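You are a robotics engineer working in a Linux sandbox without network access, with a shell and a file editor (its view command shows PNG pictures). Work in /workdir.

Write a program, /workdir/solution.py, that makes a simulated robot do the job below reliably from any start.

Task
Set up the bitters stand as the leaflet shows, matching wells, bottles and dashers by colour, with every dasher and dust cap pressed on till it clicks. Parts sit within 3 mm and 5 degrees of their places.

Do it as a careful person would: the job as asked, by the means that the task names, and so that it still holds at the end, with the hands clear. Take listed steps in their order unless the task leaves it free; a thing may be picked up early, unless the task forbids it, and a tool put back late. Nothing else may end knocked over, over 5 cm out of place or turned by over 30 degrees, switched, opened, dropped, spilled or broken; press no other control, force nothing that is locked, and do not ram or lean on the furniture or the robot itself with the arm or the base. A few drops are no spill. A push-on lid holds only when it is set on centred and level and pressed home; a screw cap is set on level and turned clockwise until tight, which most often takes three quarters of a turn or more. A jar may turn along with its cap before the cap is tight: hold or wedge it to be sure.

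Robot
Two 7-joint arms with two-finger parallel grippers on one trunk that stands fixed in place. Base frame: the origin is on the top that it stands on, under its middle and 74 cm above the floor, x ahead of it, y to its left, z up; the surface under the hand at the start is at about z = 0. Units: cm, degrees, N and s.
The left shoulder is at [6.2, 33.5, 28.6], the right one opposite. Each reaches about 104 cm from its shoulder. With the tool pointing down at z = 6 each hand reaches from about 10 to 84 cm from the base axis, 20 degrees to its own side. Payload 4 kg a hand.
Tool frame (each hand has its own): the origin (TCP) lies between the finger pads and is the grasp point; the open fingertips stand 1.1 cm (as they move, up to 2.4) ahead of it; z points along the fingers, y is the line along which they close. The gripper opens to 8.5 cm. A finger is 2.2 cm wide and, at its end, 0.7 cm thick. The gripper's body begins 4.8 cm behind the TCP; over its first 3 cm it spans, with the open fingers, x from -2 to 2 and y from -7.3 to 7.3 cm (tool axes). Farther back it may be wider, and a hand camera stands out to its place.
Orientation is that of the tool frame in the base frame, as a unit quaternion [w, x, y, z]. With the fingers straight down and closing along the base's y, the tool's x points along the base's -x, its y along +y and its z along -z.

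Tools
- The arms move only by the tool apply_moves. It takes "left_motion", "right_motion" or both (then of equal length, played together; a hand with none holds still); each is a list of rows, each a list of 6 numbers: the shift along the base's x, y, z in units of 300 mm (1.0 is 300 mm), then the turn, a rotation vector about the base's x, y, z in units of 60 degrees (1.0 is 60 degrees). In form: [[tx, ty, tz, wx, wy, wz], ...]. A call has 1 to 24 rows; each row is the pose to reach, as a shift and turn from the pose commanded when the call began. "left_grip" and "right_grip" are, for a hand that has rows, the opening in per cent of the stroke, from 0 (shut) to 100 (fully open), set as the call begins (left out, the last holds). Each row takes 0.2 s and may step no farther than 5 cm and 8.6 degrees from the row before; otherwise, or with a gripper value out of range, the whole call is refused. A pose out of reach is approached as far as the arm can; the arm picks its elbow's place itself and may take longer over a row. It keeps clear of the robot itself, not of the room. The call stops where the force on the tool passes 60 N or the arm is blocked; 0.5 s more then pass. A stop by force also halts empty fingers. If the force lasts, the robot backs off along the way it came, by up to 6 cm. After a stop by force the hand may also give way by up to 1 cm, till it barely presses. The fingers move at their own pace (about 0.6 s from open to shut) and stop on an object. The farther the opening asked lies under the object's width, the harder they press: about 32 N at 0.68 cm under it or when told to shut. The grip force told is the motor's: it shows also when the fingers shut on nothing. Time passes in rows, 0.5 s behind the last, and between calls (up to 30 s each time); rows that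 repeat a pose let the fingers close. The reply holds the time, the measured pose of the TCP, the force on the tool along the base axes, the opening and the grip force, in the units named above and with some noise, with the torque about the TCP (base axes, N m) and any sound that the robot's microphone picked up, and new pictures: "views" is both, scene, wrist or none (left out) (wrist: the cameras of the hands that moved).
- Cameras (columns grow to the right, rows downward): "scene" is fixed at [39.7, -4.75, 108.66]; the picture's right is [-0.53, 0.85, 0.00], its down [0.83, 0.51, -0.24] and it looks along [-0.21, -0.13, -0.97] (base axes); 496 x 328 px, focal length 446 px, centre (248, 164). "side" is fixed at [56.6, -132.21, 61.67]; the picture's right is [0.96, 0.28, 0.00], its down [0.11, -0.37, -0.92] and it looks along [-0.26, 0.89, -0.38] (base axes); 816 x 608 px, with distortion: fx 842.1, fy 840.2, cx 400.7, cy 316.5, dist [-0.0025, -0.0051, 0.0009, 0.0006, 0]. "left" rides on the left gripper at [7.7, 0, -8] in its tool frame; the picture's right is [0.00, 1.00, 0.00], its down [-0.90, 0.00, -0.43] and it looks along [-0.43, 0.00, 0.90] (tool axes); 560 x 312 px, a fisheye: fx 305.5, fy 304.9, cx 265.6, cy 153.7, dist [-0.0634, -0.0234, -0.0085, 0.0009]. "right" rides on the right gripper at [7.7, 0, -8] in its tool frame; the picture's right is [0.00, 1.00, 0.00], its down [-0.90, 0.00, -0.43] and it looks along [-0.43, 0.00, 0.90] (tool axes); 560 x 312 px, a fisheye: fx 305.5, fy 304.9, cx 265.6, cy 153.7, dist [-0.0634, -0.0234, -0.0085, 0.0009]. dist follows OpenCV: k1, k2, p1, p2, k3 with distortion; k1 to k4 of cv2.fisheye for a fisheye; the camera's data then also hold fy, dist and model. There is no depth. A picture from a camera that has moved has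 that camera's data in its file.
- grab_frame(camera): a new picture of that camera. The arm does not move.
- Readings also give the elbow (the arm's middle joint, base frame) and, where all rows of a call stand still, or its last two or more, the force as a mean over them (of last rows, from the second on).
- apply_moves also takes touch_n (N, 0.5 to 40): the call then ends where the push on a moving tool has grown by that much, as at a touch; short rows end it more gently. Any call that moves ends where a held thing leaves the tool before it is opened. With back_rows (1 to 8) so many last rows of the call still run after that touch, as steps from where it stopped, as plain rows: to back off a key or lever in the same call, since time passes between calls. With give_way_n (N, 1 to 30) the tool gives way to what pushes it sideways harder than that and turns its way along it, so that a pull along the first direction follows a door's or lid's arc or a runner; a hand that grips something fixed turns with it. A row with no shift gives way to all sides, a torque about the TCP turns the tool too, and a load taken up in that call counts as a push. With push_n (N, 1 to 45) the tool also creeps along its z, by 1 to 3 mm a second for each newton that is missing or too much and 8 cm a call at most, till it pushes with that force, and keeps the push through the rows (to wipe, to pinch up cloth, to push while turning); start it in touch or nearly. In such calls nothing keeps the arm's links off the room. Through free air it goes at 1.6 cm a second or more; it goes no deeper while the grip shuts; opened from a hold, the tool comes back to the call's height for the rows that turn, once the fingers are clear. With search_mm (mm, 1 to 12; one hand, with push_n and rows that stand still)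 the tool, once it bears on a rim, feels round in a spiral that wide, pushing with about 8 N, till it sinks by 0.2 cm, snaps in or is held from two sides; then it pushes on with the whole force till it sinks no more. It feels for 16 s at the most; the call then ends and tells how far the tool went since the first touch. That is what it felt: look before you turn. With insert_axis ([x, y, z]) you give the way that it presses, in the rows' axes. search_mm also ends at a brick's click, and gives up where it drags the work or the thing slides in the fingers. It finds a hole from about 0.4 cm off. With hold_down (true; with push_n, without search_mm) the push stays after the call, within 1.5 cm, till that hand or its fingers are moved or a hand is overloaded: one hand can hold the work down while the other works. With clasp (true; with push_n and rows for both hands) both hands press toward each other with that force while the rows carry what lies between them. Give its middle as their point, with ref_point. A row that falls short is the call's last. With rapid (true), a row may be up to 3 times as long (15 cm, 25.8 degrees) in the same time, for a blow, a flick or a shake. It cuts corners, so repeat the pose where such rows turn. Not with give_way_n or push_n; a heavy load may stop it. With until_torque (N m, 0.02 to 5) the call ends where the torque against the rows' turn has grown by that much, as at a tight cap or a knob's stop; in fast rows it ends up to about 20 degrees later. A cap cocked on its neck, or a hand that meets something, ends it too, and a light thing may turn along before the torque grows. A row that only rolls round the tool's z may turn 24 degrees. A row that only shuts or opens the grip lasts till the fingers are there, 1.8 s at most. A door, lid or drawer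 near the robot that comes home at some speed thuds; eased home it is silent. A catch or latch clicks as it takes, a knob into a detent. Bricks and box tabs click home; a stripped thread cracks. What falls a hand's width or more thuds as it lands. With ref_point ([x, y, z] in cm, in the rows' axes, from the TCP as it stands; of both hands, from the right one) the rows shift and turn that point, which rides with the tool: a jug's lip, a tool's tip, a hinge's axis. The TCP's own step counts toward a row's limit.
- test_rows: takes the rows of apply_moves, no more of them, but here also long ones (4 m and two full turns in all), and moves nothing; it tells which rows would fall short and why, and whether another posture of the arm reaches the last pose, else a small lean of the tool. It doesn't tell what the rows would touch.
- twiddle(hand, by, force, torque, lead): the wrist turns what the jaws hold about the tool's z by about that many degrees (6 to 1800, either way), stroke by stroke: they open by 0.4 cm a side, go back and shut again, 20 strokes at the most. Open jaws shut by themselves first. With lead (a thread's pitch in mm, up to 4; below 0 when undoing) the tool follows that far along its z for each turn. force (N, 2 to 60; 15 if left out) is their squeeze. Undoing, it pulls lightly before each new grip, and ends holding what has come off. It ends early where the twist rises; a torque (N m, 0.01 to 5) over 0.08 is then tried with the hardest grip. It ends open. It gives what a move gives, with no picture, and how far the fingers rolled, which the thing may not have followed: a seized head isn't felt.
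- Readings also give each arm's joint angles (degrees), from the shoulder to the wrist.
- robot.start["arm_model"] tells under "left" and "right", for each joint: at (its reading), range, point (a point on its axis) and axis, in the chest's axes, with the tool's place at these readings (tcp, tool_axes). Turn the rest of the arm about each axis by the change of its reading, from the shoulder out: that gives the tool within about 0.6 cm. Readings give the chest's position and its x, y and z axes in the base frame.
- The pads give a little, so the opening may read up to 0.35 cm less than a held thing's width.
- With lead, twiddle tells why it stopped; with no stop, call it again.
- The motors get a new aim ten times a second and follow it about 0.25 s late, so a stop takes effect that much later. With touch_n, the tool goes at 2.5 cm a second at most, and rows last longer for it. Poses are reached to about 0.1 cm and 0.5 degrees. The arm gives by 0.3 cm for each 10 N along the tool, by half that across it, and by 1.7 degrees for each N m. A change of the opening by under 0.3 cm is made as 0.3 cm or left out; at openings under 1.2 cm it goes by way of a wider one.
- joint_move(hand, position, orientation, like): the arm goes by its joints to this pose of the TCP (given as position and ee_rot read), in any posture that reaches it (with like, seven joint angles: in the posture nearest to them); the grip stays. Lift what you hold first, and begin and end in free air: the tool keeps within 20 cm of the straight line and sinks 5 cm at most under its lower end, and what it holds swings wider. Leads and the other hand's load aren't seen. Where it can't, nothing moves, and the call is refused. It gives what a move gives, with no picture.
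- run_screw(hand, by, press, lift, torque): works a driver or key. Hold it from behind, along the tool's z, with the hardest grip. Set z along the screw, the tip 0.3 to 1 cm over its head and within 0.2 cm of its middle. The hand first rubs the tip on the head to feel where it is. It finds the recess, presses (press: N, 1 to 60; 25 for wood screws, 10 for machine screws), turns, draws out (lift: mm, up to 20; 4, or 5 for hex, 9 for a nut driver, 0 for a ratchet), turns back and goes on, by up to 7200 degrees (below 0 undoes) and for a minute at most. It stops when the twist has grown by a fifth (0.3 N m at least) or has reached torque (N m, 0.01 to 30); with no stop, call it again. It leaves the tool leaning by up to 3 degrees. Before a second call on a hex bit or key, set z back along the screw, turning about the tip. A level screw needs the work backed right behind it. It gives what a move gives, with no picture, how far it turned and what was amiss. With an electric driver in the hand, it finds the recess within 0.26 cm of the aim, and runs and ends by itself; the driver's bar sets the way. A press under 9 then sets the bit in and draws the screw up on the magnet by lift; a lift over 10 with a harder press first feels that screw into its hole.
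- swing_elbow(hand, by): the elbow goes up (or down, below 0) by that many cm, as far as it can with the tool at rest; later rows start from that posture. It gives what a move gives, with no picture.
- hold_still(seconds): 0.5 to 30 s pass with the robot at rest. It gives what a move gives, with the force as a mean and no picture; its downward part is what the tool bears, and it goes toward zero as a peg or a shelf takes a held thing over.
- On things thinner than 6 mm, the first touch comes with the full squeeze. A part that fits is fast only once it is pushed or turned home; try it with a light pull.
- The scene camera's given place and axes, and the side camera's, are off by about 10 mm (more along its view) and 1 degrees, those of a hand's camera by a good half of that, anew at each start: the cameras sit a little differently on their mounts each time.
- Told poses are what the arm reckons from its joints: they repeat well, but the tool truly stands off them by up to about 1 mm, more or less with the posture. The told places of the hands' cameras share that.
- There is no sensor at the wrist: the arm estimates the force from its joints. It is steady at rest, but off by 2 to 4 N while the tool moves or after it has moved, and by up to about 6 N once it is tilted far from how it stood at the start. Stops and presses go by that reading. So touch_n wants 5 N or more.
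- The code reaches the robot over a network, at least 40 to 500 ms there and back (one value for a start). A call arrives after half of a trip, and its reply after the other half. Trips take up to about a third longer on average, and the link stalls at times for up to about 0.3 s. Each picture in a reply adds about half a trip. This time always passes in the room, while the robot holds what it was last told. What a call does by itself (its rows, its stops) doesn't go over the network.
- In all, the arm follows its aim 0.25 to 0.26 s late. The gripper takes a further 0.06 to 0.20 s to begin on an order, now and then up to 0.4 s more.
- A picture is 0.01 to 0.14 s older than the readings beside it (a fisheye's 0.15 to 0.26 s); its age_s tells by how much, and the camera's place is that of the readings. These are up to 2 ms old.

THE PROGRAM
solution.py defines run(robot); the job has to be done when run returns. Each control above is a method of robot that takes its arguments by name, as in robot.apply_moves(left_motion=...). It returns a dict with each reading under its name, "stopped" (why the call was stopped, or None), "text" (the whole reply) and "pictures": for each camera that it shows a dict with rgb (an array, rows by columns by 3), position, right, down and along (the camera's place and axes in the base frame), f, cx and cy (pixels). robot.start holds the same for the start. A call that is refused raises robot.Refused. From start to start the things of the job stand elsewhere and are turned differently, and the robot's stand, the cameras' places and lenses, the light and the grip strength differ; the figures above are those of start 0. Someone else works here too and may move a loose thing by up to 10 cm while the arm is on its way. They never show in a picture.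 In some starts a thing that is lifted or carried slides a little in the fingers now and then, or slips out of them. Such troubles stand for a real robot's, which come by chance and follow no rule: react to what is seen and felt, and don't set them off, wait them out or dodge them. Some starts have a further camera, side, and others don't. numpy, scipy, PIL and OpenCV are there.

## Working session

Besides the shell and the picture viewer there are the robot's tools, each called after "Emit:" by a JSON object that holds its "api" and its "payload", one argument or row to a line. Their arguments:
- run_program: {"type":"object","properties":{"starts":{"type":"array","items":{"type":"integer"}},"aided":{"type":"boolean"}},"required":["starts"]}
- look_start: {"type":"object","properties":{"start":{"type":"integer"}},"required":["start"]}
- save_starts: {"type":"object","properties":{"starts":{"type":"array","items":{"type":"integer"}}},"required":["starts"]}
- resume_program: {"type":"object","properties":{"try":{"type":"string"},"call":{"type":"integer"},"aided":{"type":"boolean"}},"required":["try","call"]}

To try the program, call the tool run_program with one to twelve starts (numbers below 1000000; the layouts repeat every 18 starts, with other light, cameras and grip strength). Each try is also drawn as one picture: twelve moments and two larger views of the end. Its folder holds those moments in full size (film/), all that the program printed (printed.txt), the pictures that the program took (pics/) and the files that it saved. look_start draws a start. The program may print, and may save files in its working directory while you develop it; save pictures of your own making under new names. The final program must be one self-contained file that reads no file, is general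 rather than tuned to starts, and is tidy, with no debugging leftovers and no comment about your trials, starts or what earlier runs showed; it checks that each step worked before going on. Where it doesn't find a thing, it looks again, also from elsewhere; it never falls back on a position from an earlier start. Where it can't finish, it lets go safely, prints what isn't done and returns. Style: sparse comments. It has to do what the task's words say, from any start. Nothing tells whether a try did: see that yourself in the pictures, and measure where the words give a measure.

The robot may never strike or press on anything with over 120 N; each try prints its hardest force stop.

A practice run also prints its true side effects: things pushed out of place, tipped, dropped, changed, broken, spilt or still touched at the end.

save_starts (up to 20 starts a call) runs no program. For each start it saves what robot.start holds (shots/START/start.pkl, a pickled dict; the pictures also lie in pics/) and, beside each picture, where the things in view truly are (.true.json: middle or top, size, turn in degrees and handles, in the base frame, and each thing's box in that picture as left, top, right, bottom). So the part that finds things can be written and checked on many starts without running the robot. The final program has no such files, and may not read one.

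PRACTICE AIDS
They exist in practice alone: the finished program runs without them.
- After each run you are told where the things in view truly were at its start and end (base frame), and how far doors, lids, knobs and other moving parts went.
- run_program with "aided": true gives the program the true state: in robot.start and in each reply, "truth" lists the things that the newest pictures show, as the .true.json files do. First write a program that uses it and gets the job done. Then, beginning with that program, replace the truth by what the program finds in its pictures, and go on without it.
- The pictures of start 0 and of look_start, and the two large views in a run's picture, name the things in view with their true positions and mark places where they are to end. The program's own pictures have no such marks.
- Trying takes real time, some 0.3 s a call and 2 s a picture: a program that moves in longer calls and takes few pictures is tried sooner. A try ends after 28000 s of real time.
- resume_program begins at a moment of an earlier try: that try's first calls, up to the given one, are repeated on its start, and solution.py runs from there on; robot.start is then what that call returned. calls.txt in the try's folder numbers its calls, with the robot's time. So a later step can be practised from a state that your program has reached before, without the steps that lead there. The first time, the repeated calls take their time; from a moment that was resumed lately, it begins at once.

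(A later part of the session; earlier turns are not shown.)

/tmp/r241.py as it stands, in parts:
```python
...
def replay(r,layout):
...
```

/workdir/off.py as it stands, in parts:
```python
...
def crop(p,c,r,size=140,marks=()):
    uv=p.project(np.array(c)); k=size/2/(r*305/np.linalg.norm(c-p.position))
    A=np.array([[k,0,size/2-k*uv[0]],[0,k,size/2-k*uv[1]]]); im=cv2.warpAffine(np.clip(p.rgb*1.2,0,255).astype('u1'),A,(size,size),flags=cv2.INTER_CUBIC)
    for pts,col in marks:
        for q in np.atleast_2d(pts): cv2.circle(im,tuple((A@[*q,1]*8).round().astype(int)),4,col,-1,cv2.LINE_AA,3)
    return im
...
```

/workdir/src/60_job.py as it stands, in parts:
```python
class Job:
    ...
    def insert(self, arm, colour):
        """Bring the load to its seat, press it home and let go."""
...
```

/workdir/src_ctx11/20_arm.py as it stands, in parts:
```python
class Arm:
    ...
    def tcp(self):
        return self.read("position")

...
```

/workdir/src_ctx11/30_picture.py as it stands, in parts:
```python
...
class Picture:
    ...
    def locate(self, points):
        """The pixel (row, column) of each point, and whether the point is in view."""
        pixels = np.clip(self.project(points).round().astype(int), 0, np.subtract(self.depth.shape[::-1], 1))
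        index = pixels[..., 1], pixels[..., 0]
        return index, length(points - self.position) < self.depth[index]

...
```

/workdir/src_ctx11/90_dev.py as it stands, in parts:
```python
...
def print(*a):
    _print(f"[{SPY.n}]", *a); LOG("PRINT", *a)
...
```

View /workdir/v/s275.png

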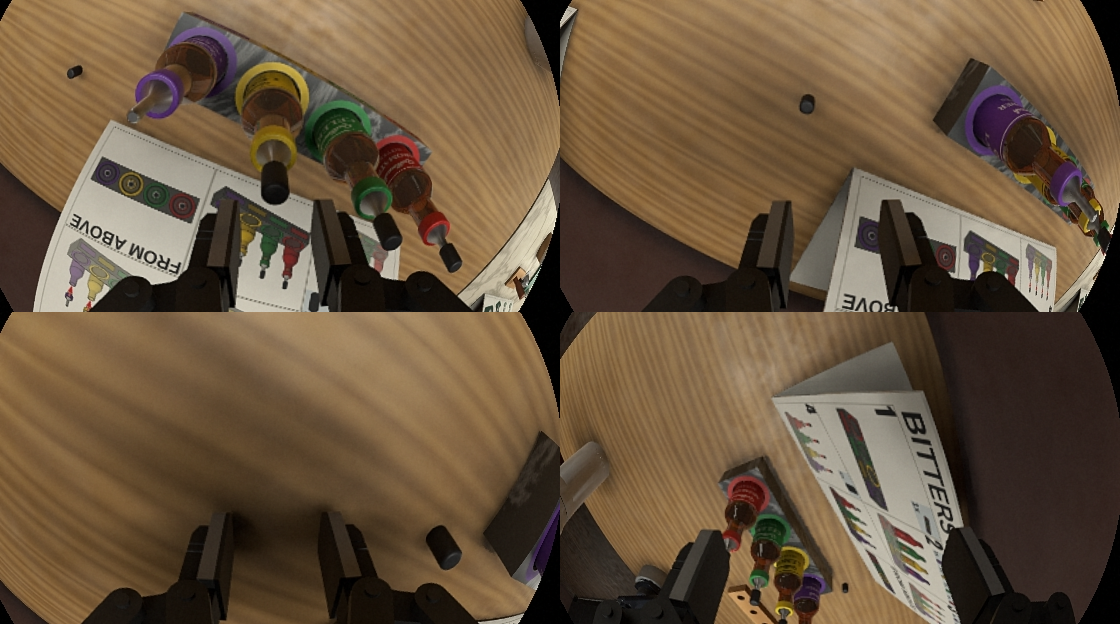

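Emit:
{"api": "run_program", "payload": {
  "starts": [282,283,284,285,286,287,288,289],
  "aided": false
}}

```text
start 282: the program ran to its end; ended at 1390 s after 842 calls; force stops 0; side effects: none; picture: runs/062_start282/film.png
truly, at the start (base frame, cm): bitters stand middle [36.0, -15.6, 2.1], turned -84.0 degrees; red bitters bottle middle [11.8, 5.8, 6.8], turned -86.0 degrees; green bitters bottle middle [39.8, 22.5, 6.8], turned -61.0 degrees; yellow bitters bottle middle [12.2, 18.0, 6.8], turned 106.0 degrees; purple bitters bottle middle [26.1, 5.0, 6.8], turned 4.0 degrees; red dasher middle [26.3, -32.8, 1.4], turned -92.0 degrees; dust cap middle [32.9, -41.8, 1.1], turned 75.0 degrees; green dasher middle [28.1, -21.2, 1.4], turned -60.0 degrees; dust cap middle [38.8, -39.8, 1.1], turned 58.0 degrees; yellow dasher middle [28.7, -37.6, 3.0], turned 50.0 degrees; dust cap middle [46.2, -44.7, 1.1], turned -178.0 degrees; purple dasher middle [18.6, -29.4, 3.6], turned 85.0 degrees; dust cap middle [27.3, -49.2, 1.1], turned -24.0 degrees; leaflet middle [56.3, -20.4, 13.3], turned -90.0 degrees; nozzle middle [36.3, -68.6, 2.5], turned 172.0 degrees; nozzle rest middle [36.3, -69.5, 0.7], turned -90.0 degrees
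truly, at the end (base frame, cm): bitters stand middle [36.0, -15.6, 2.1], turned -84.0 degrees; red bitters bottle middle [34.9, -4.6, 8.0], turned -88.0 degrees; green bitters bottle middle [35.6, -11.9, 8.0], turned 114.0 degrees; yellow bitters bottle middle [36.5, -19.3, 8.0], turned 107.0 degrees; purple bitters bottle middle [37.2, -26.6, 8.0], turned 34.0 degrees; red dasher middle [34.9, -4.6, 16.3], turned 91.0 degrees; dust cap middle [36.5, -19.3, 18.9], turned 90.0 degrees; green dasher middle [35.6, -11.9, 16.3], turned 76.0 degrees; dust cap middle [35.6, -11.9, 18.9], turned 65.0 degrees; yellow dasher middle [36.5, -19.3, 16.3], turned 66.0 degrees; dust cap middle [34.9, -4.6, 18.9], turned -147.0 degrees; purple dasher middle [37.2, -26.6, 16.3], turned 101.0 degrees; dust cap middle [37.2, -26.6, 18.9], turned -24.0 degrees
Setback: the green bottle slipped out of the fingers.
Setback: the green bottle slipped out of the fingers.
Setback: the right arm did not get there: it fell short.
Setback: the red dasher slipped out of the fingers.
Setback: the red dasher is no longer where it was.

start 283: the program ran to its end; ended at 744 s after 443 calls; force stops 0; side effects: none; picture: runs/062_start283/film.png
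truly, at the start (base frame, cm): bitters stand middle [41.0, 3.8, 2.1], turned -92.0 degrees; red bitters bottle middle [24.7, 28.2, 6.8], turned -90.0 degrees; green bitters bottle middle [30.2, 38.1, 6.8], turned -137.0 degrees; yellow bitters bottle middle [15.3, 28.1, 6.8], turned 150.0 degrees; purple bitters bottle middle [29.3, 15.7, 6.8], turned -171.0 degrees; red dasher middle [10.6, -10.8, 3.6], turned 92.0 degrees; dust cap middle [32.7, -20.3, 1.1], turned 89.0 degrees; green dasher middle [10.2, 0.7, 3.6], turned 92.0 degrees; dust cap middle [21.7, -17.2, 1.1], turned 126.0 degrees; yellow dasher middle [23.1, -34.7, 3.0], turned 146.0 degrees; dust cap middle [36.7, -21.4, 1.1], turned 55.0 degrees; purple dasher middle [20.5, -9.7, 3.0], turned -82.0 degrees; dust cap middle [39.4, -16.8, 1.1], turned -12.0 degrees; leaflet middle [60.7, 2.9, 13.3], turned -93.0 degrees; nozzle middle [36.3, -48.6, 2.5], turned 172.0 degrees; nozzle rest middle [36.3, -49.5, 0.7], turned -90.0 degrees
truly, at the end (base frame, cm): bitters stand middle [41.0, 3.8, 2.1], turned -92.0 degrees; red bitters bottle middle [41.4, 15.0, 8.0], turned -89.0 degrees; green bitters bottle middle [41.2, 7.5, 8.0], turned -136.0 degrees; yellow bitters bottle middle [40.9, 0.1, 8.0], turned 135.0 degrees; purple bitters bottle middle [40.6, -7.2, 8.0], turned 173.0 degrees; red dasher middle [41.4, 15.0, 16.3], turned 152.0 degrees; dust cap middle [40.9, 0.1, 18.9], turned 87.0 degrees; green dasher middle [41.2, 7.5, 16.3], turned 92.0 degrees; dust cap middle [40.6, -7.2, 18.9], turned 125.0 degrees; yellow dasher middle [40.9, 0.1, 16.3], turned 71.0 degrees; dust cap middle [41.2, 7.5, 18.9], turned 56.0 degrees; purple dasher middle [40.6, -7.2, 16.3], turned -82.0 degrees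; dust cap middle [41.4, 15.0, 18.9], turned -16.0 degrees

start 284: the program ran to its end; ended at 968 s after 513 calls; force stops 0; side effects: none; picture: runs/062_start284/film.png
truly, at the start (base frame, cm): bitters stand middle [32.0, 11.8, 2.1], turned 89.0 degrees; red bitters bottle middle [2.7, 18.4, 6.8], turned 31.0 degrees; green bitters bottle middle [31.9, 39.0, 6.8], turned -139.0 degrees; yellow bitters bottle middle [23.2, 41.7, 6.8], turned -53.0 degrees; purple bitters bottle middle [12.8, 23.0, 6.8], turned 136.0 degrees; red dasher middle [15.1, -15.3, 3.6], turned 84.0 degrees; dust cap middle [35.6, -20.4, 1.1], turned 148.0 degrees; green dasher middle [9.7, 5.4, 3.0], turned 82.0 degrees; dust cap middle [26.4, -12.7, 1.1], turned -126.0 degrees; yellow dasher middle [16.5, -29.4, 1.3], turned 173.0 degrees; dust cap middle [24.4, -3.5, 1.1], turned 68.0 degrees; purple dasher middle [15.7, -9.5, 3.6], turned 84.0 degrees; dust cap middle [35.9, -11.4, 1.1], turned 168.0 degrees; leaflet middle [49.1, 15.7, 13.3], turned -85.0 degrees; drying block middle [15.4, -12.4, 1.0], turned -96.0 degrees; nozzle middle [31.3, -43.6, 2.5], turned 172.0 degrees
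truly, at the end (base frame, cm): bitters stand middle [32.0, 11.8, 2.1], turned 89.0 degrees; red bitters bottle middle [31.9, 0.8, 8.0], turned 31.0 degrees; green bitters bottle middle [32.1, 8.1, 8.0], turned -142.0 degrees; yellow bitters bottle middle [32.1, 15.6, 8.0], turned -40.0 degrees; purple bitters bottle middle [32.2, 23.0, 8.0], turned 136.0 degrees; red dasher middle [31.9, 0.8, 16.3], turned 85.0 degrees; dust cap middle [32.1, 15.6, 18.9], turned 178.0 degrees; green dasher middle [32.1, 8.1, 16.3], turned 82.0 degrees; dust cap middle [32.1, 8.1, 18.9], turned -128.0 degrees; yellow dasher middle [32.1, 15.6, 16.3], turned 41.0 degrees; dust cap middle [32.2, 23.0, 18.9], turned 83.0 degrees; purple dasher middle [32.2, 23.0, 16.3], turned 8.0 degrees; dust cap middle [31.9, 0.8, 18.9], turned 169.0 degrees

start 285: the program ran to its end; ended at 902 s after 542 calls; force stops 0; side effects: none; picture: runs/062_start285/film.png
truly, at the start (base frame, cm): bitters stand middle [38.2, -5.8, 2.1], turned -71.0 degrees; red bitters bottle middle [13.4, 9.3, 6.8], turned 33.0 degrees; green bitters bottle middle [42.2, 18.3, 6.8], turned -30.0 degrees; yellow bitters bottle middle [7.9, 23.4, 6.8], turned -79.0 degrees; purple bitters bottle middle [34.9, 17.1, 6.8], turned -88.0 degrees; red dasher middle [4.6, -24.6, 3.0], turned -72.0 degrees; dust cap middle [31.8, -27.7, 1.1], turned 90.0 degrees; green dasher middle [16.0, -11.6, 3.0], turned 170.0 degrees; dust cap middle [31.8, -34.5, 1.1], turned -129.0 degrees; yellow dasher middle [17.7, -25.0, 3.0], turned 87.0 degrees; dust cap middle [36.6, -24.8, 1.1], turned 96.0 degrees; purple dasher middle [23.6, -20.4, 3.6], turned 92.0 degrees; dust cap middle [43.3, -36.1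, 1.1], turned 9.0 degrees; leaflet middle [61.0, -9.9, 13.3], turned -87.0 degrees; nozzle middle [36.3, -58.6, 2.5], turned 172.0 degrees; blue button middle [27.6, -54.0, 0.9], turned -90.0 degrees
truly, at the end (base frame, cm): bitters stand middle [38.2, -5.9, 2.1], turned -71.0 degrees; red bitters bottle middle [34.4, 4.6, 8.0], turned 30.0 degrees; green bitters bottle middle [37.0, -2.4, 8.0], turned -25.0 degrees; yellow bitters bottle middle [39.5, -9.5, 8.0], turned -168.0 degrees; purple bitters bottle middle [42.0, -16.4, 8.0], turned -88.0 degrees; red dasher middle [34.4, 4.6, 16.3], turned 3.0 degrees; dust cap middle [37.0, -2.4, 18.9], turned 90.0 degrees; green dasher middle [37.0, -2.4, 16.3], turned 170.0 degrees; dust cap middle [39.5, -9.5, 18.9], turned -115.0 degrees; yellow dasher middle [39.5, -9.5, 16.3], turned 57.0 degrees; dust cap middle [34.4, 4.6, 18.9], turned 95.0 degrees; purple dasher middle [42.0, -16.4, 16.3], turned 94.0 degrees; dust cap middle [42.0, -16.4, 18.9], turned 9.0 degrees
Setback: the red bottle slipped out of the fingers.
Setback: the red bottle slipped out of the fingers.

start 286: the program ran to its end; ended at 945 s after 567 calls; force stops 0; side effects: none; picture: runs/062_start286/film.png
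truly, at the start (base frame, cm): bitters stand middle [37.1, 2.7, 2.1], turned -74.0 degrees; red bitters bottle middle [10.3, 21.5, 6.8], turned 52.0 degrees; green bitters bottle middle [23.8, 28.1, 6.8], turned -8.0 degrees; yellow bitters bottle middle [29.0, 36.9, 6.8], turned -92.0 degrees; purple bitters bottle middle [17.3, 11.5, 6.8], turned -87.0 degrees; red dasher middle [22.3, -19.9, 3.6], turned 90.0 degrees; dust cap middle [33.0, -16.2, 1.1], turned 141.0 degrees; green dasher middle [25.6, 1.6, 3.0], turned -16.0 degrees; dust cap middle [26.0, -34.0, 1.1], turned -108.0 degrees; yellow dasher middle [13.3, -27.8, 3.0], turned -47.0 degrees; dust cap middle [37.7, -18.7, 1.1], turned -148.0 degrees; purple dasher middle [11.6, -1.8, 3.0], turned 141.0 degrees; dust cap middle [48.3, -28.9, 1.1], turned -163.0 degrees; leaflet middle [59.0, 0.0, 13.3], turned -90.0 degrees; nozzle middle [36.3, -48.6, 2.5], turned 172.0 degrees; nozzle rest middle [36.3, -49.5, 0.7], turned -90.0 degrees
truly, at the end (base frame, cm): bitters stand middle [37.1, 2.7, 2.1], turned -74.0 degrees; red bitters bottle middle [34.0, 13.5, 8.0], turned 51.0 degrees; green bitters bottle middle [36.1, 6.3, 8.0], turned -25.0 degrees; yellow bitters bottle middle [38.1, -0.8, 8.0], turned -92.0 degrees; purple bitters bottle middle [40.2, -7.9, 8.0], turned -88.0 degrees; red dasher middle [34.0, 13.5, 16.3], turned 93.0 degrees; dust cap middle [38.1, -0.8, 18.9], turned 144.0 degrees; green dasher middle [36.1, 6.3, 16.3], turned -15.0 degrees; dust cap middle [40.2, -7.9, 18.9], turned -108.0 degrees; yellow dasher middle [38.1, -0.8, 16.3], turned -177.0 degrees; dust cap middle [36.1, 6.3, 18.9], turned -146.0 degrees; purple dasher middle [40.2, -7.9, 16.3], turned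 143.0 degrees; dust cap middle [34.0, 13.5, 18.9], turned -162.0 degrees
Setback: the green bottle slipped out of the fingers.
Setback: the yellow dasher slipped out of the fingers.

start 287: the program ran to its end; ended at 948 s after 621 calls; force stops 0; side effects: none; picture: runs/062_start287/film.png
truly, at the start (base frame, cm): bitters stand middle [47.4, 5.0, 2.1], turned 4.0 degrees; red bitters bottle middle [27.6, -24.6, 6.8], turned -80.0 degrees; green bitters bottle middle [11.4, 5.1, 6.8], turned 90.0 degrees; yellow bitters bottle middle [6.2, -15.6, 6.8], turned -166.0 degrees; purple bitters bottle middle [25.4, 9.7, 6.8], turned 126.0 degrees; red dasher middle [74.9, -4.7, 3.0], turned -14.0 degrees; dust cap middle [54.2, -2.6, 1.1], turned -120.0 degrees; green dasher middle [50.5, -2.6, 1.3], turned 2.0 degrees; dust cap middle [76.3, 0.5, 1.1], turned 148.0 degrees; yellow dasher middle [68.5, -9.3, 3.6], turned -173.0 degrees; dust cap middle [70.6, -2.9, 1.1], turned -76.0 degrees; purple dasher middle [56.0, -2.9, 1.3], turned -1.0 degrees; dust cap middle [71.8, 9.1, 1.1], turned -129.0 degrees; leaflet middle [46.5, 28.0, 13.3], turned 0.0 degrees; drying block middle [59.9, -10.3, 1.0], turned 7.0 degrees
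truly, at the end (base frame, cm): bitters stand middle [47.4, 5.0, 2.1], turned 4.0 degrees; red bitters bottle middle [36.4, 4.0, 8.0], turned -80.0 degrees; green bitters bottle middle [43.7, 4.7, 8.0], turned 89.0 degrees; yellow bitters bottle middle [51.1, 5.3, 8.0], turned -166.0 degrees; purple bitters bottle middle [58.5, 5.8, 8.0], turned 126.0 degrees; red dasher middle [36.4, 4.0, 16.3], turned -43.0 degrees; dust cap middle [43.7, 4.7, 18.9], turned -122.0 degrees; green dasher middle [43.7, 4.7, 16.3], turned -42.0 degrees; dust cap middle [58.5, 5.8, 18.9], turned 147.0 degrees; yellow dasher middle [51.1, 5.3, 16.3], turned -174.0 degrees; dust cap middle [51.1, 5.3, 18.9], turned -76.0 degrees; purple dasher middle [58.5, 5.8, 16.3], turned 24.0 degrees; dust cap middle [36.4, 4.0, 18.9], turned -126.0 degrees
Setback: the fingers did not close on the black dust cap.

start 288: the program ran to its end; ended at 905 s after 463 calls; force stops 0; side effects: none; picture: runs/062_start288/film.png
truly, at the start (base frame, cm): bitters stand middle [27.5, -4.1, 2.1], turned -44.0 degrees; red bitters bottle middle [7.2, -8.4, 6.8], turned -96.0 degrees; green bitters bottle middle [11.7, 20.4, 6.8], turned 31.0 degrees; yellow bitters bottle middle [1.3, 13.4, 6.8], turned 135.0 degrees; purple bitters bottle middle [10.0, 0.2, 6.8], turned -137.0 degrees; red dasher middle [32.5, -21.8, 3.0], turned 101.0 degrees; dust cap middle [48.5, -25.8, 1.1], turned 154.0 degrees; green dasher middle [19.8, -18.5, 3.0], turned -2.0 degrees; dust cap middle [45.3, -19.9, 1.1], turned 112.0 degrees; yellow dasher middle [40.1, -47.6, 3.0], turned 103.0 degrees; dust cap middle [44.3, -24.4, 1.1], turned 92.0 degrees; purple dasher middle [32.8, -29.6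, 3.6], turned 135.0 degrees; dust cap middle [53.0, -26.5, 1.1], turned 146.0 degrees; leaflet middle [42.4, 8.3, 13.3], turned -42.0 degrees; white button middle [53.6, -51.1, 0.9], turned -45.0 degrees; blue button middle [57.7, -47.0, 0.9], turned -45.0 degrees
truly, at the end (base frame, cm): bitters stand middle [27.5, -4.1, 2.1], turned -44.0 degrees; red bitters bottle middle [19.6, 3.5, 8.0], turned -95.0 degrees; green bitters bottle middle [25.0, -1.6, 8.0], turned 30.0 degrees; yellow bitters bottle middle [30.2, -6.8, 8.0], turned 135.0 degrees; purple bitters bottle middle [35.5, -12.0, 8.0], turned -136.0 degrees; red dasher middle [19.6, 3.5, 16.3], turned 101.0 degrees; dust cap middle [19.6, 3.5, 18.9], turned -146.0 degrees; green dasher middle [25.0, -1.6, 16.3], turned -14.0 degrees; dust cap middle [25.0, -1.6, 18.9], turned 112.0 degrees; yellow dasher middle [30.2, -6.8, 16.3], turned 103.0 degrees; dust cap middle [30.2, -6.8, 18.9], turned 91.0 degrees; purple dasher middle [35.5, -12.0, 16.3], turned 135.0 degrees; dust cap middle [35.5, -12.0, 18.9], turned 146.0 degrees

start 289: the program ran to its end; ended at 2246 s after 1176 calls; force stops 0; side effects: none; picture: runs/062_start289/film.png
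truly, at the start (base frame, cm): bitters stand middle [36.3, 3.6, 2.1], turned -88.0 degrees; red bitters bottle middle [15.3, 9.8, 6.8], turned 122.0 degrees; green bitters bottle middle [26.4, 32.5, 6.8], turned 2.0 degrees; yellow bitters bottle middle [16.5, 18.6, 6.8], turned -1.0 degrees; purple bitters bottle middle [27.5, 23.7, 6.8], turned -34.0 degrees; red dasher middle [26.5, -16.2, 3.0], turned 30.0 degrees; dust cap middle [44.2, -22.0, 1.1], turned 70.0 degrees; green dasher middle [28.4, -9.3, 3.0], turned -94.0 degrees; dust cap middle [28.2, -35.9, 1.1], turned 5.0 degrees; yellow dasher middle [8.1, -20.8, 3.0], turned 32.0 degrees; dust cap middle [49.3, -17.9, 1.1], turned -148.0 degrees; purple dasher middle [17.0, -7.6, 3.6], turned 92.0 degrees; dust cap middle [40.7, -18.6, 1.1], turned 34.0 degrees; leaflet middle [58.2, 14.4, 13.3], turned -83.0 degrees; nozzle middle [36.3, -48.6, 2.5], turned 172.0 degrees; blue button middle [27.6, -44.0, 0.9], turned -90.0 degrees
truly, at the end (base frame, cm): bitters stand middle [36.3, 3.6, 2.1], turned -88.0 degrees; red bitters bottle middle [36.0, 14.7, 8.0], turned 122.0 degrees; green bitters bottle middle [36.1, 7.4, 8.0], turned 2.0 degrees; yellow bitters bottle middle [36.5, 0.0, 8.0], turned -1.0 degrees; purple bitters bottle middle [36.7, -7.5, 8.0], turned -34.0 degrees; red dasher middle [36.0, 14.7, 16.3], turned 46.0 degrees; dust cap middle [36.0, 14.7, 18.9], turned 70.0 degrees; green dasher middle [36.1, 7.4, 16.3], turned -102.0 degrees; dust cap middle [36.1, 7.4, 18.9], turned 115.0 degrees; yellow dasher middle [36.5, 0.0, 16.3], turned -77.0 degrees; dust cap middle [36.7, -7.5, 18.9], turned -143.0 degrees; purple dasher middle [36.7, -7.5, 16.3], turned 93.0 degrees;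 dust cap middle [36.5, 0.0, 18.9], turned 35.0 degrees
Setback: the yellow dasher slipped out of the fingers.
Setback: the yellow dasher slipped out of the fingers.
Setback: the yellow dasher is not between the fingers.
Setback: the fingers did not close on the black dust cap.
Setback: no dust cap is within reach.
```

View /workdir/runs/062_start289/film.png

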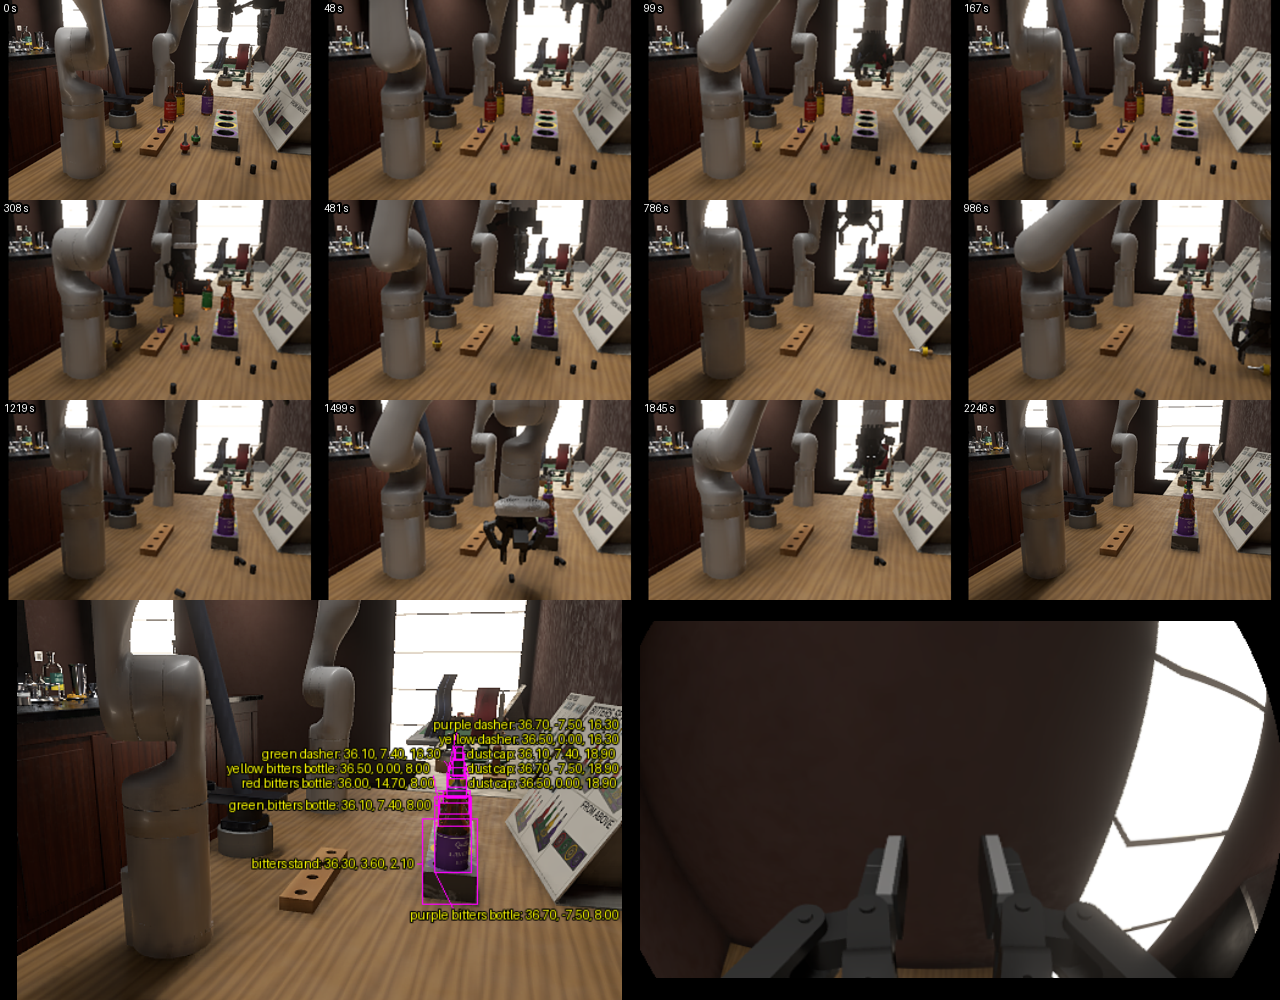

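```bash
cd /workdir; for s in 282 287 289; do echo == $s; grep -n "hold_still" runs/062_start$s/calls.txt | tr '\n' ';'; echo; done; awk 'NR>1{d=$2-p; if(d>14) print $0, d} {p=$2}' runs/062_start289/calls.txt; cat /tmp/r241.py
```

```text
== 282
125:125 198.4 s hold_still;127:127 200.8 s hold_still;256:256 409.9 s hold_still;257:257 411.4 s hold_still;324:324 534.6 s hold_still;325:325 536.2 s hold_still;504:504 835.0 s hold_still;506:506 838.2 s hold_still;570:570 952.0 s hold_still;571:571 953.6 s hold_still;
== 287
496:496 758.3 s hold_still;498:498 761.9 s hold_still;
== 289
314:314 563.2 s hold_still;315:315 564.9 s hold_still;390:390 702.6 s hold_still;391:391 704.3 s hold_still;534:534 1028.7 s hold_still;537:537 1033.5 s hold_still;814:814 1546.4 s hold_still;816:816 1550.2 s hold_still;997:997 1916.3 s hold_still;999:999 1920.0 s hold_still;
112 202.9 s test_rows 30.3
352 638.2 s test_rows 15.6
457 854.4 s test_rows 21.7
490 935.2 s test_rows 24
618 1193.6 s test_rows 16.9
656 1274.4 s test_rows 19.8
912 1767.1 s test_rows 15.4
from off import *
S=lib()
def replay(r,layout):
    d=rundir(r)
    calls=[l.split() for l in open(d+'/calls.txt')]
    grabs=[int(c[0]) for c in calls if c[-1]=='grab_frame']
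    fake,P=pictures(S,d); P=[p for p in P if p.n>0]
    for g,p in zip(grabs,P): p.call=g
    class R: pass
    r=R(); r.start=pickle.load(open(f'/workdir/shots/{layout}/start.pkl','rb'))
    arms=[S.Arm(r,n) for n in('left','right')]; A={a.name:a for a in arms}
    for a in arms: a.gain=fake[a.name].gain
    for p in P: p.arm=A[p.arm.name]
    room=S.Room(arms); eyes=S.Eyes(r,room)
    k=next(i for i,p in enumerate(P) if p.tcp[2]<16)-1
    eyes.find_fixtures(P[:10])
    for a in arms: eyes.track_stand([p for p in P[:k] if p.arm is a],arm=a)
    room.tall=S.find_tall_things(P[:k],room.veil(P[:k]))
    hs=[int(c[0]) for c in calls if c[-1]=='hold_still']
    return P,k,room,eyes,arms,hs
if __name__=='__main__':
    P,k,room,eyes,arms,hs=replay('051_start241',7)
    t=np.array([20.4,-13.3,3.4])
    Q=[p for p in P if p.call>hs[0] and p.locate(t)[1]]
    Q.sort(key=lambda p:S.length(p.position-t))
    print([(p.call,p.tcp.round().tolist()) for p in Q[:6]])
    cv2.imwrite('/workdir/v/c241.png',np.vstack([np.hstack([crop(p,t,6,240) for p in Q[i:i+3]]) for i in(0,3)])[...,::-1])
```

```bash
cd /workdir && cat > /tmp/v289.py <<'EOF'
import sys; sys.path.insert(0,'/tmp'); sys.path.insert(0,'/workdir')
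from r241 import *
P,k,room,eyes,arms,hs=replay('062_start289',1)
Q=[p for p in P if 290<p.call<470]
for p in Q: print(p.call,p.arm.name,p.tcp.round(1).tolist())
def row(t,Q,n=12):
    out=[]
    for p in Q:
        if p.locate(np.array(t))[1]:
            c=crop(p,np.array(t),5,150).copy(); cv2.putText(c,str(p.call),(2,14),0,0.5,(255,255,255),1); out.append(c)
    out=out[:16]
    while len(out)%8: out.append(out[0]*0)
    return np.vstack([np.hstack(out[i:i+8]) for i in range(0,len(out),8)])
cv2.imwrite('/workdir/v/c289.png',np.vstack([row([28.2,-35.9,1],Q),row([43,-20.5,1],Q)])[...,::-1])
EOF
./py /tmp/v289.py; sed -n 300,316p runs/062_start289/calls.txt | tr '\n' ';'; sed -n 376,392p runs/062_start289/calls.txt | tr '\n' ';'
```

```text
295 left [36.4, 3.6, 30.0]
306 left [36.3, 3.7, 30.0]
309 left [36.2, 8.6, 24.0]
319 left [36.1, 8.7, 18.0]
322 left [36.5, -1.4, 24.0]
325 left [29.8, 24.4, 21.1]
328 left [27.8, 23.8, 13.3]
331 left [37.0, -7.4, 23.0]
339 left [37.0, -7.4, 18.4]
342 left [36.9, -7.3, 18.6]
345 left [17.5, 9.2, 21.1]
348 left [15.6, 9.7, 13.3]
351 left [36.2, 14.7, 22.9]
355 left [36.2, 14.6, 18.4]
359 left [36.2, 14.6, 18.5]
370 right [16.5, 18.7, 21.2]
381 right [16.5, 18.6, 13.1]
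384 right [36.4, -0.1, 22.8]
394 right [36.5, -0.0, 18.2]
397 right [36.5, -0.0, 18.3]
400 right [27.6, 30.6, 20.9]
404 right [26.6, 32.5, 13.1]
413 right [36.3, 7.2, 22.8]
416 right [36.3, 7.3, 19.6]
419 right [36.4, 7.3, 19.7]
422 right [21.0, -6.5, 18.8]
425 right [17.3, -7.5, 4.5]
429 right [37.1, -7.3, 24.1]
433 right [37.0, -7.3, 19.6]
436 right [37.0, -7.3, 23.2]
443 right [26.6, -11.8, 18.7]
447 right [26.6, -15.9, 3.3]
451 right [35.8, 14.9, 23.5]
456 right [35.8, 15.0, 18.9]
459 right [35.9, 14.9, 21.9]
462 right [28.5, -9.4, 19.2]
465 right [28.6, -9.4, 3.4]
469 right [36.3, 7.3, 23.6]
300 535.3 s test_rows;301 540.4 s apply_moves;302 541.9 s swing_elbow;303 546.8 s apply_moves;304 547.9 s apply_moves;305 548.1 s test_rows;306 548.3 s grab_frame;307 550.7 s apply_moves;308 554.2 s apply_moves;309 554.4 s grab_frame;310 556.4 s apply_moves;311 558.3 s apply_moves;312 558.7 s test_rows;313 561.5 s apply_moves;314 563.2 s hold_still;315 564.9 s hold_still;316 565.1 s test_rows;376 678.4 s apply_moves;377 679.7 s test_rows;378 681.6 s apply_moves;379 684.9 s apply_moves;380 685.1 s test_rows;381 685.3 s grab_frame;382 687.6 s apply_moves;383 691.2 s apply_moves;384 691.4 s grab_frame;385 693.4 s apply_moves;386 695.3 s apply_moves;387 695.6 s test_rows;388 698.1 s apply_moves;389 700.7 s apply_moves;390 702.6 s hold_still;391 704.3 s hold_still;392 704.5 s test_rows;
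```

View /workdir/v/c289.png

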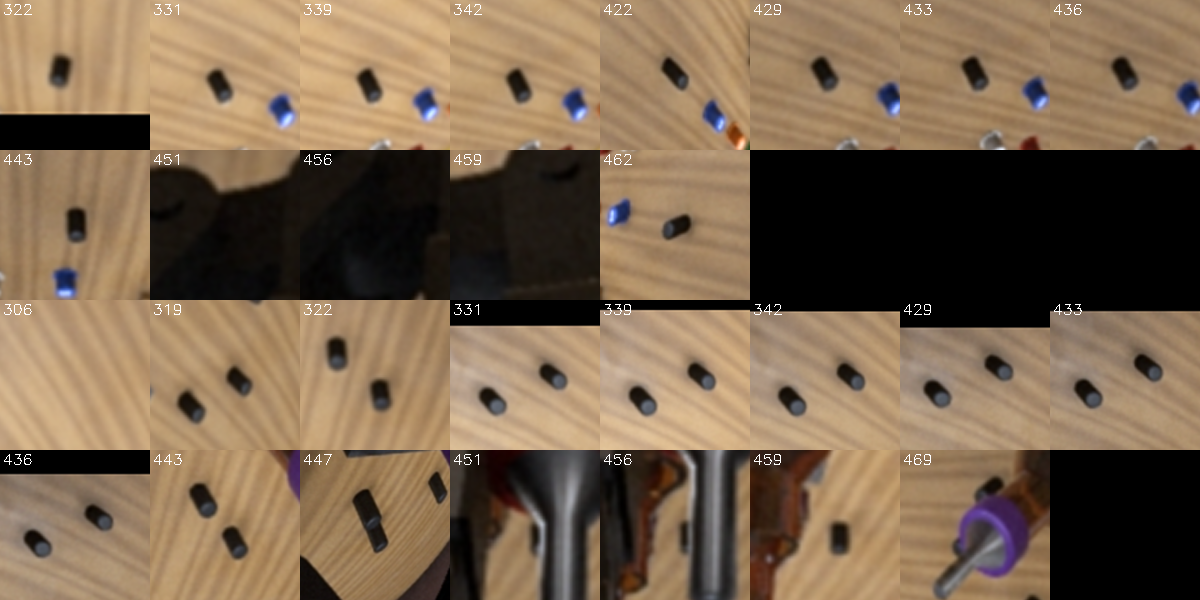

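```bash
cd /workdir && sed -i 's/P=\[p for p in P if p.n>0\]/P=sorted([p for p in P if p.n>0],key=lambda p:p.n)/' /tmp/r241.py && ./py /tmp/v289.py | head -60; grep -c grab_frame runs/062_start289/calls.txt; ls runs/062_start289/pics | grep -c png
```

```text
295 right [36.2, 7.2, 22.1]
306 left [11.3, -17.6, 19.0]
309 left [8.3, -20.5, 3.6]
319 left [56.5, 27.8, 36.1]
322 left [42.5, 31.7, 34.0]
325 left [42.5, 35.7, 32.0]
328 left [34.2, 12.5, 30.0]
331 left [36.3, 3.6, 27.0]
339 right [56.6, -27.6, 35.8]
342 right [42.6, -31.7, 33.7]
345 right [42.7, -35.8, 31.7]
348 right [34.2, -12.6, 29.7]
351 right [36.2, 3.6, 26.7]
355 right [34.4, -35.8, 19.2]
359 right [26.3, -34.8, 2.6]
370 right [58.4, -40.9, 5.7]
381 right [58.2, -42.1, 19.2]
384 right [58.3, -42.0, 3.4]
394 right [48.4, -24.1, 35.8]
397 right [42.2, -26.8, 33.7]
400 right [27.9, -5.3, 29.8]
404 right [36.3, 3.4, 26.7]
413 left [48.1, 24.1, 36.0]
416 left [42.0, 26.7, 34.0]
419 left [27.9, 5.4, 30.0]
422 left [36.3, 3.7, 27.0]
425 left [43.9, 35.2, 34.0]
429 left [44.0, 42.6, 32.0]
433 left [31.9, 1.0, 30.1]
436 left [36.3, 3.7, 27.0]
443 right [44.1, -35.1, 33.6]
447 right [44.0, -42.9, 31.7]
451 right [32.0, -0.9, 29.7]
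456 right [36.4, 3.5, 26.7]
459 right [34.2, -6.6, 35.7]
462 right [28.4, -5.4, 33.8]
465 right [29.7, -6.0, 31.7]
469 right [19.9, 0.5, 29.8]
227
231
```

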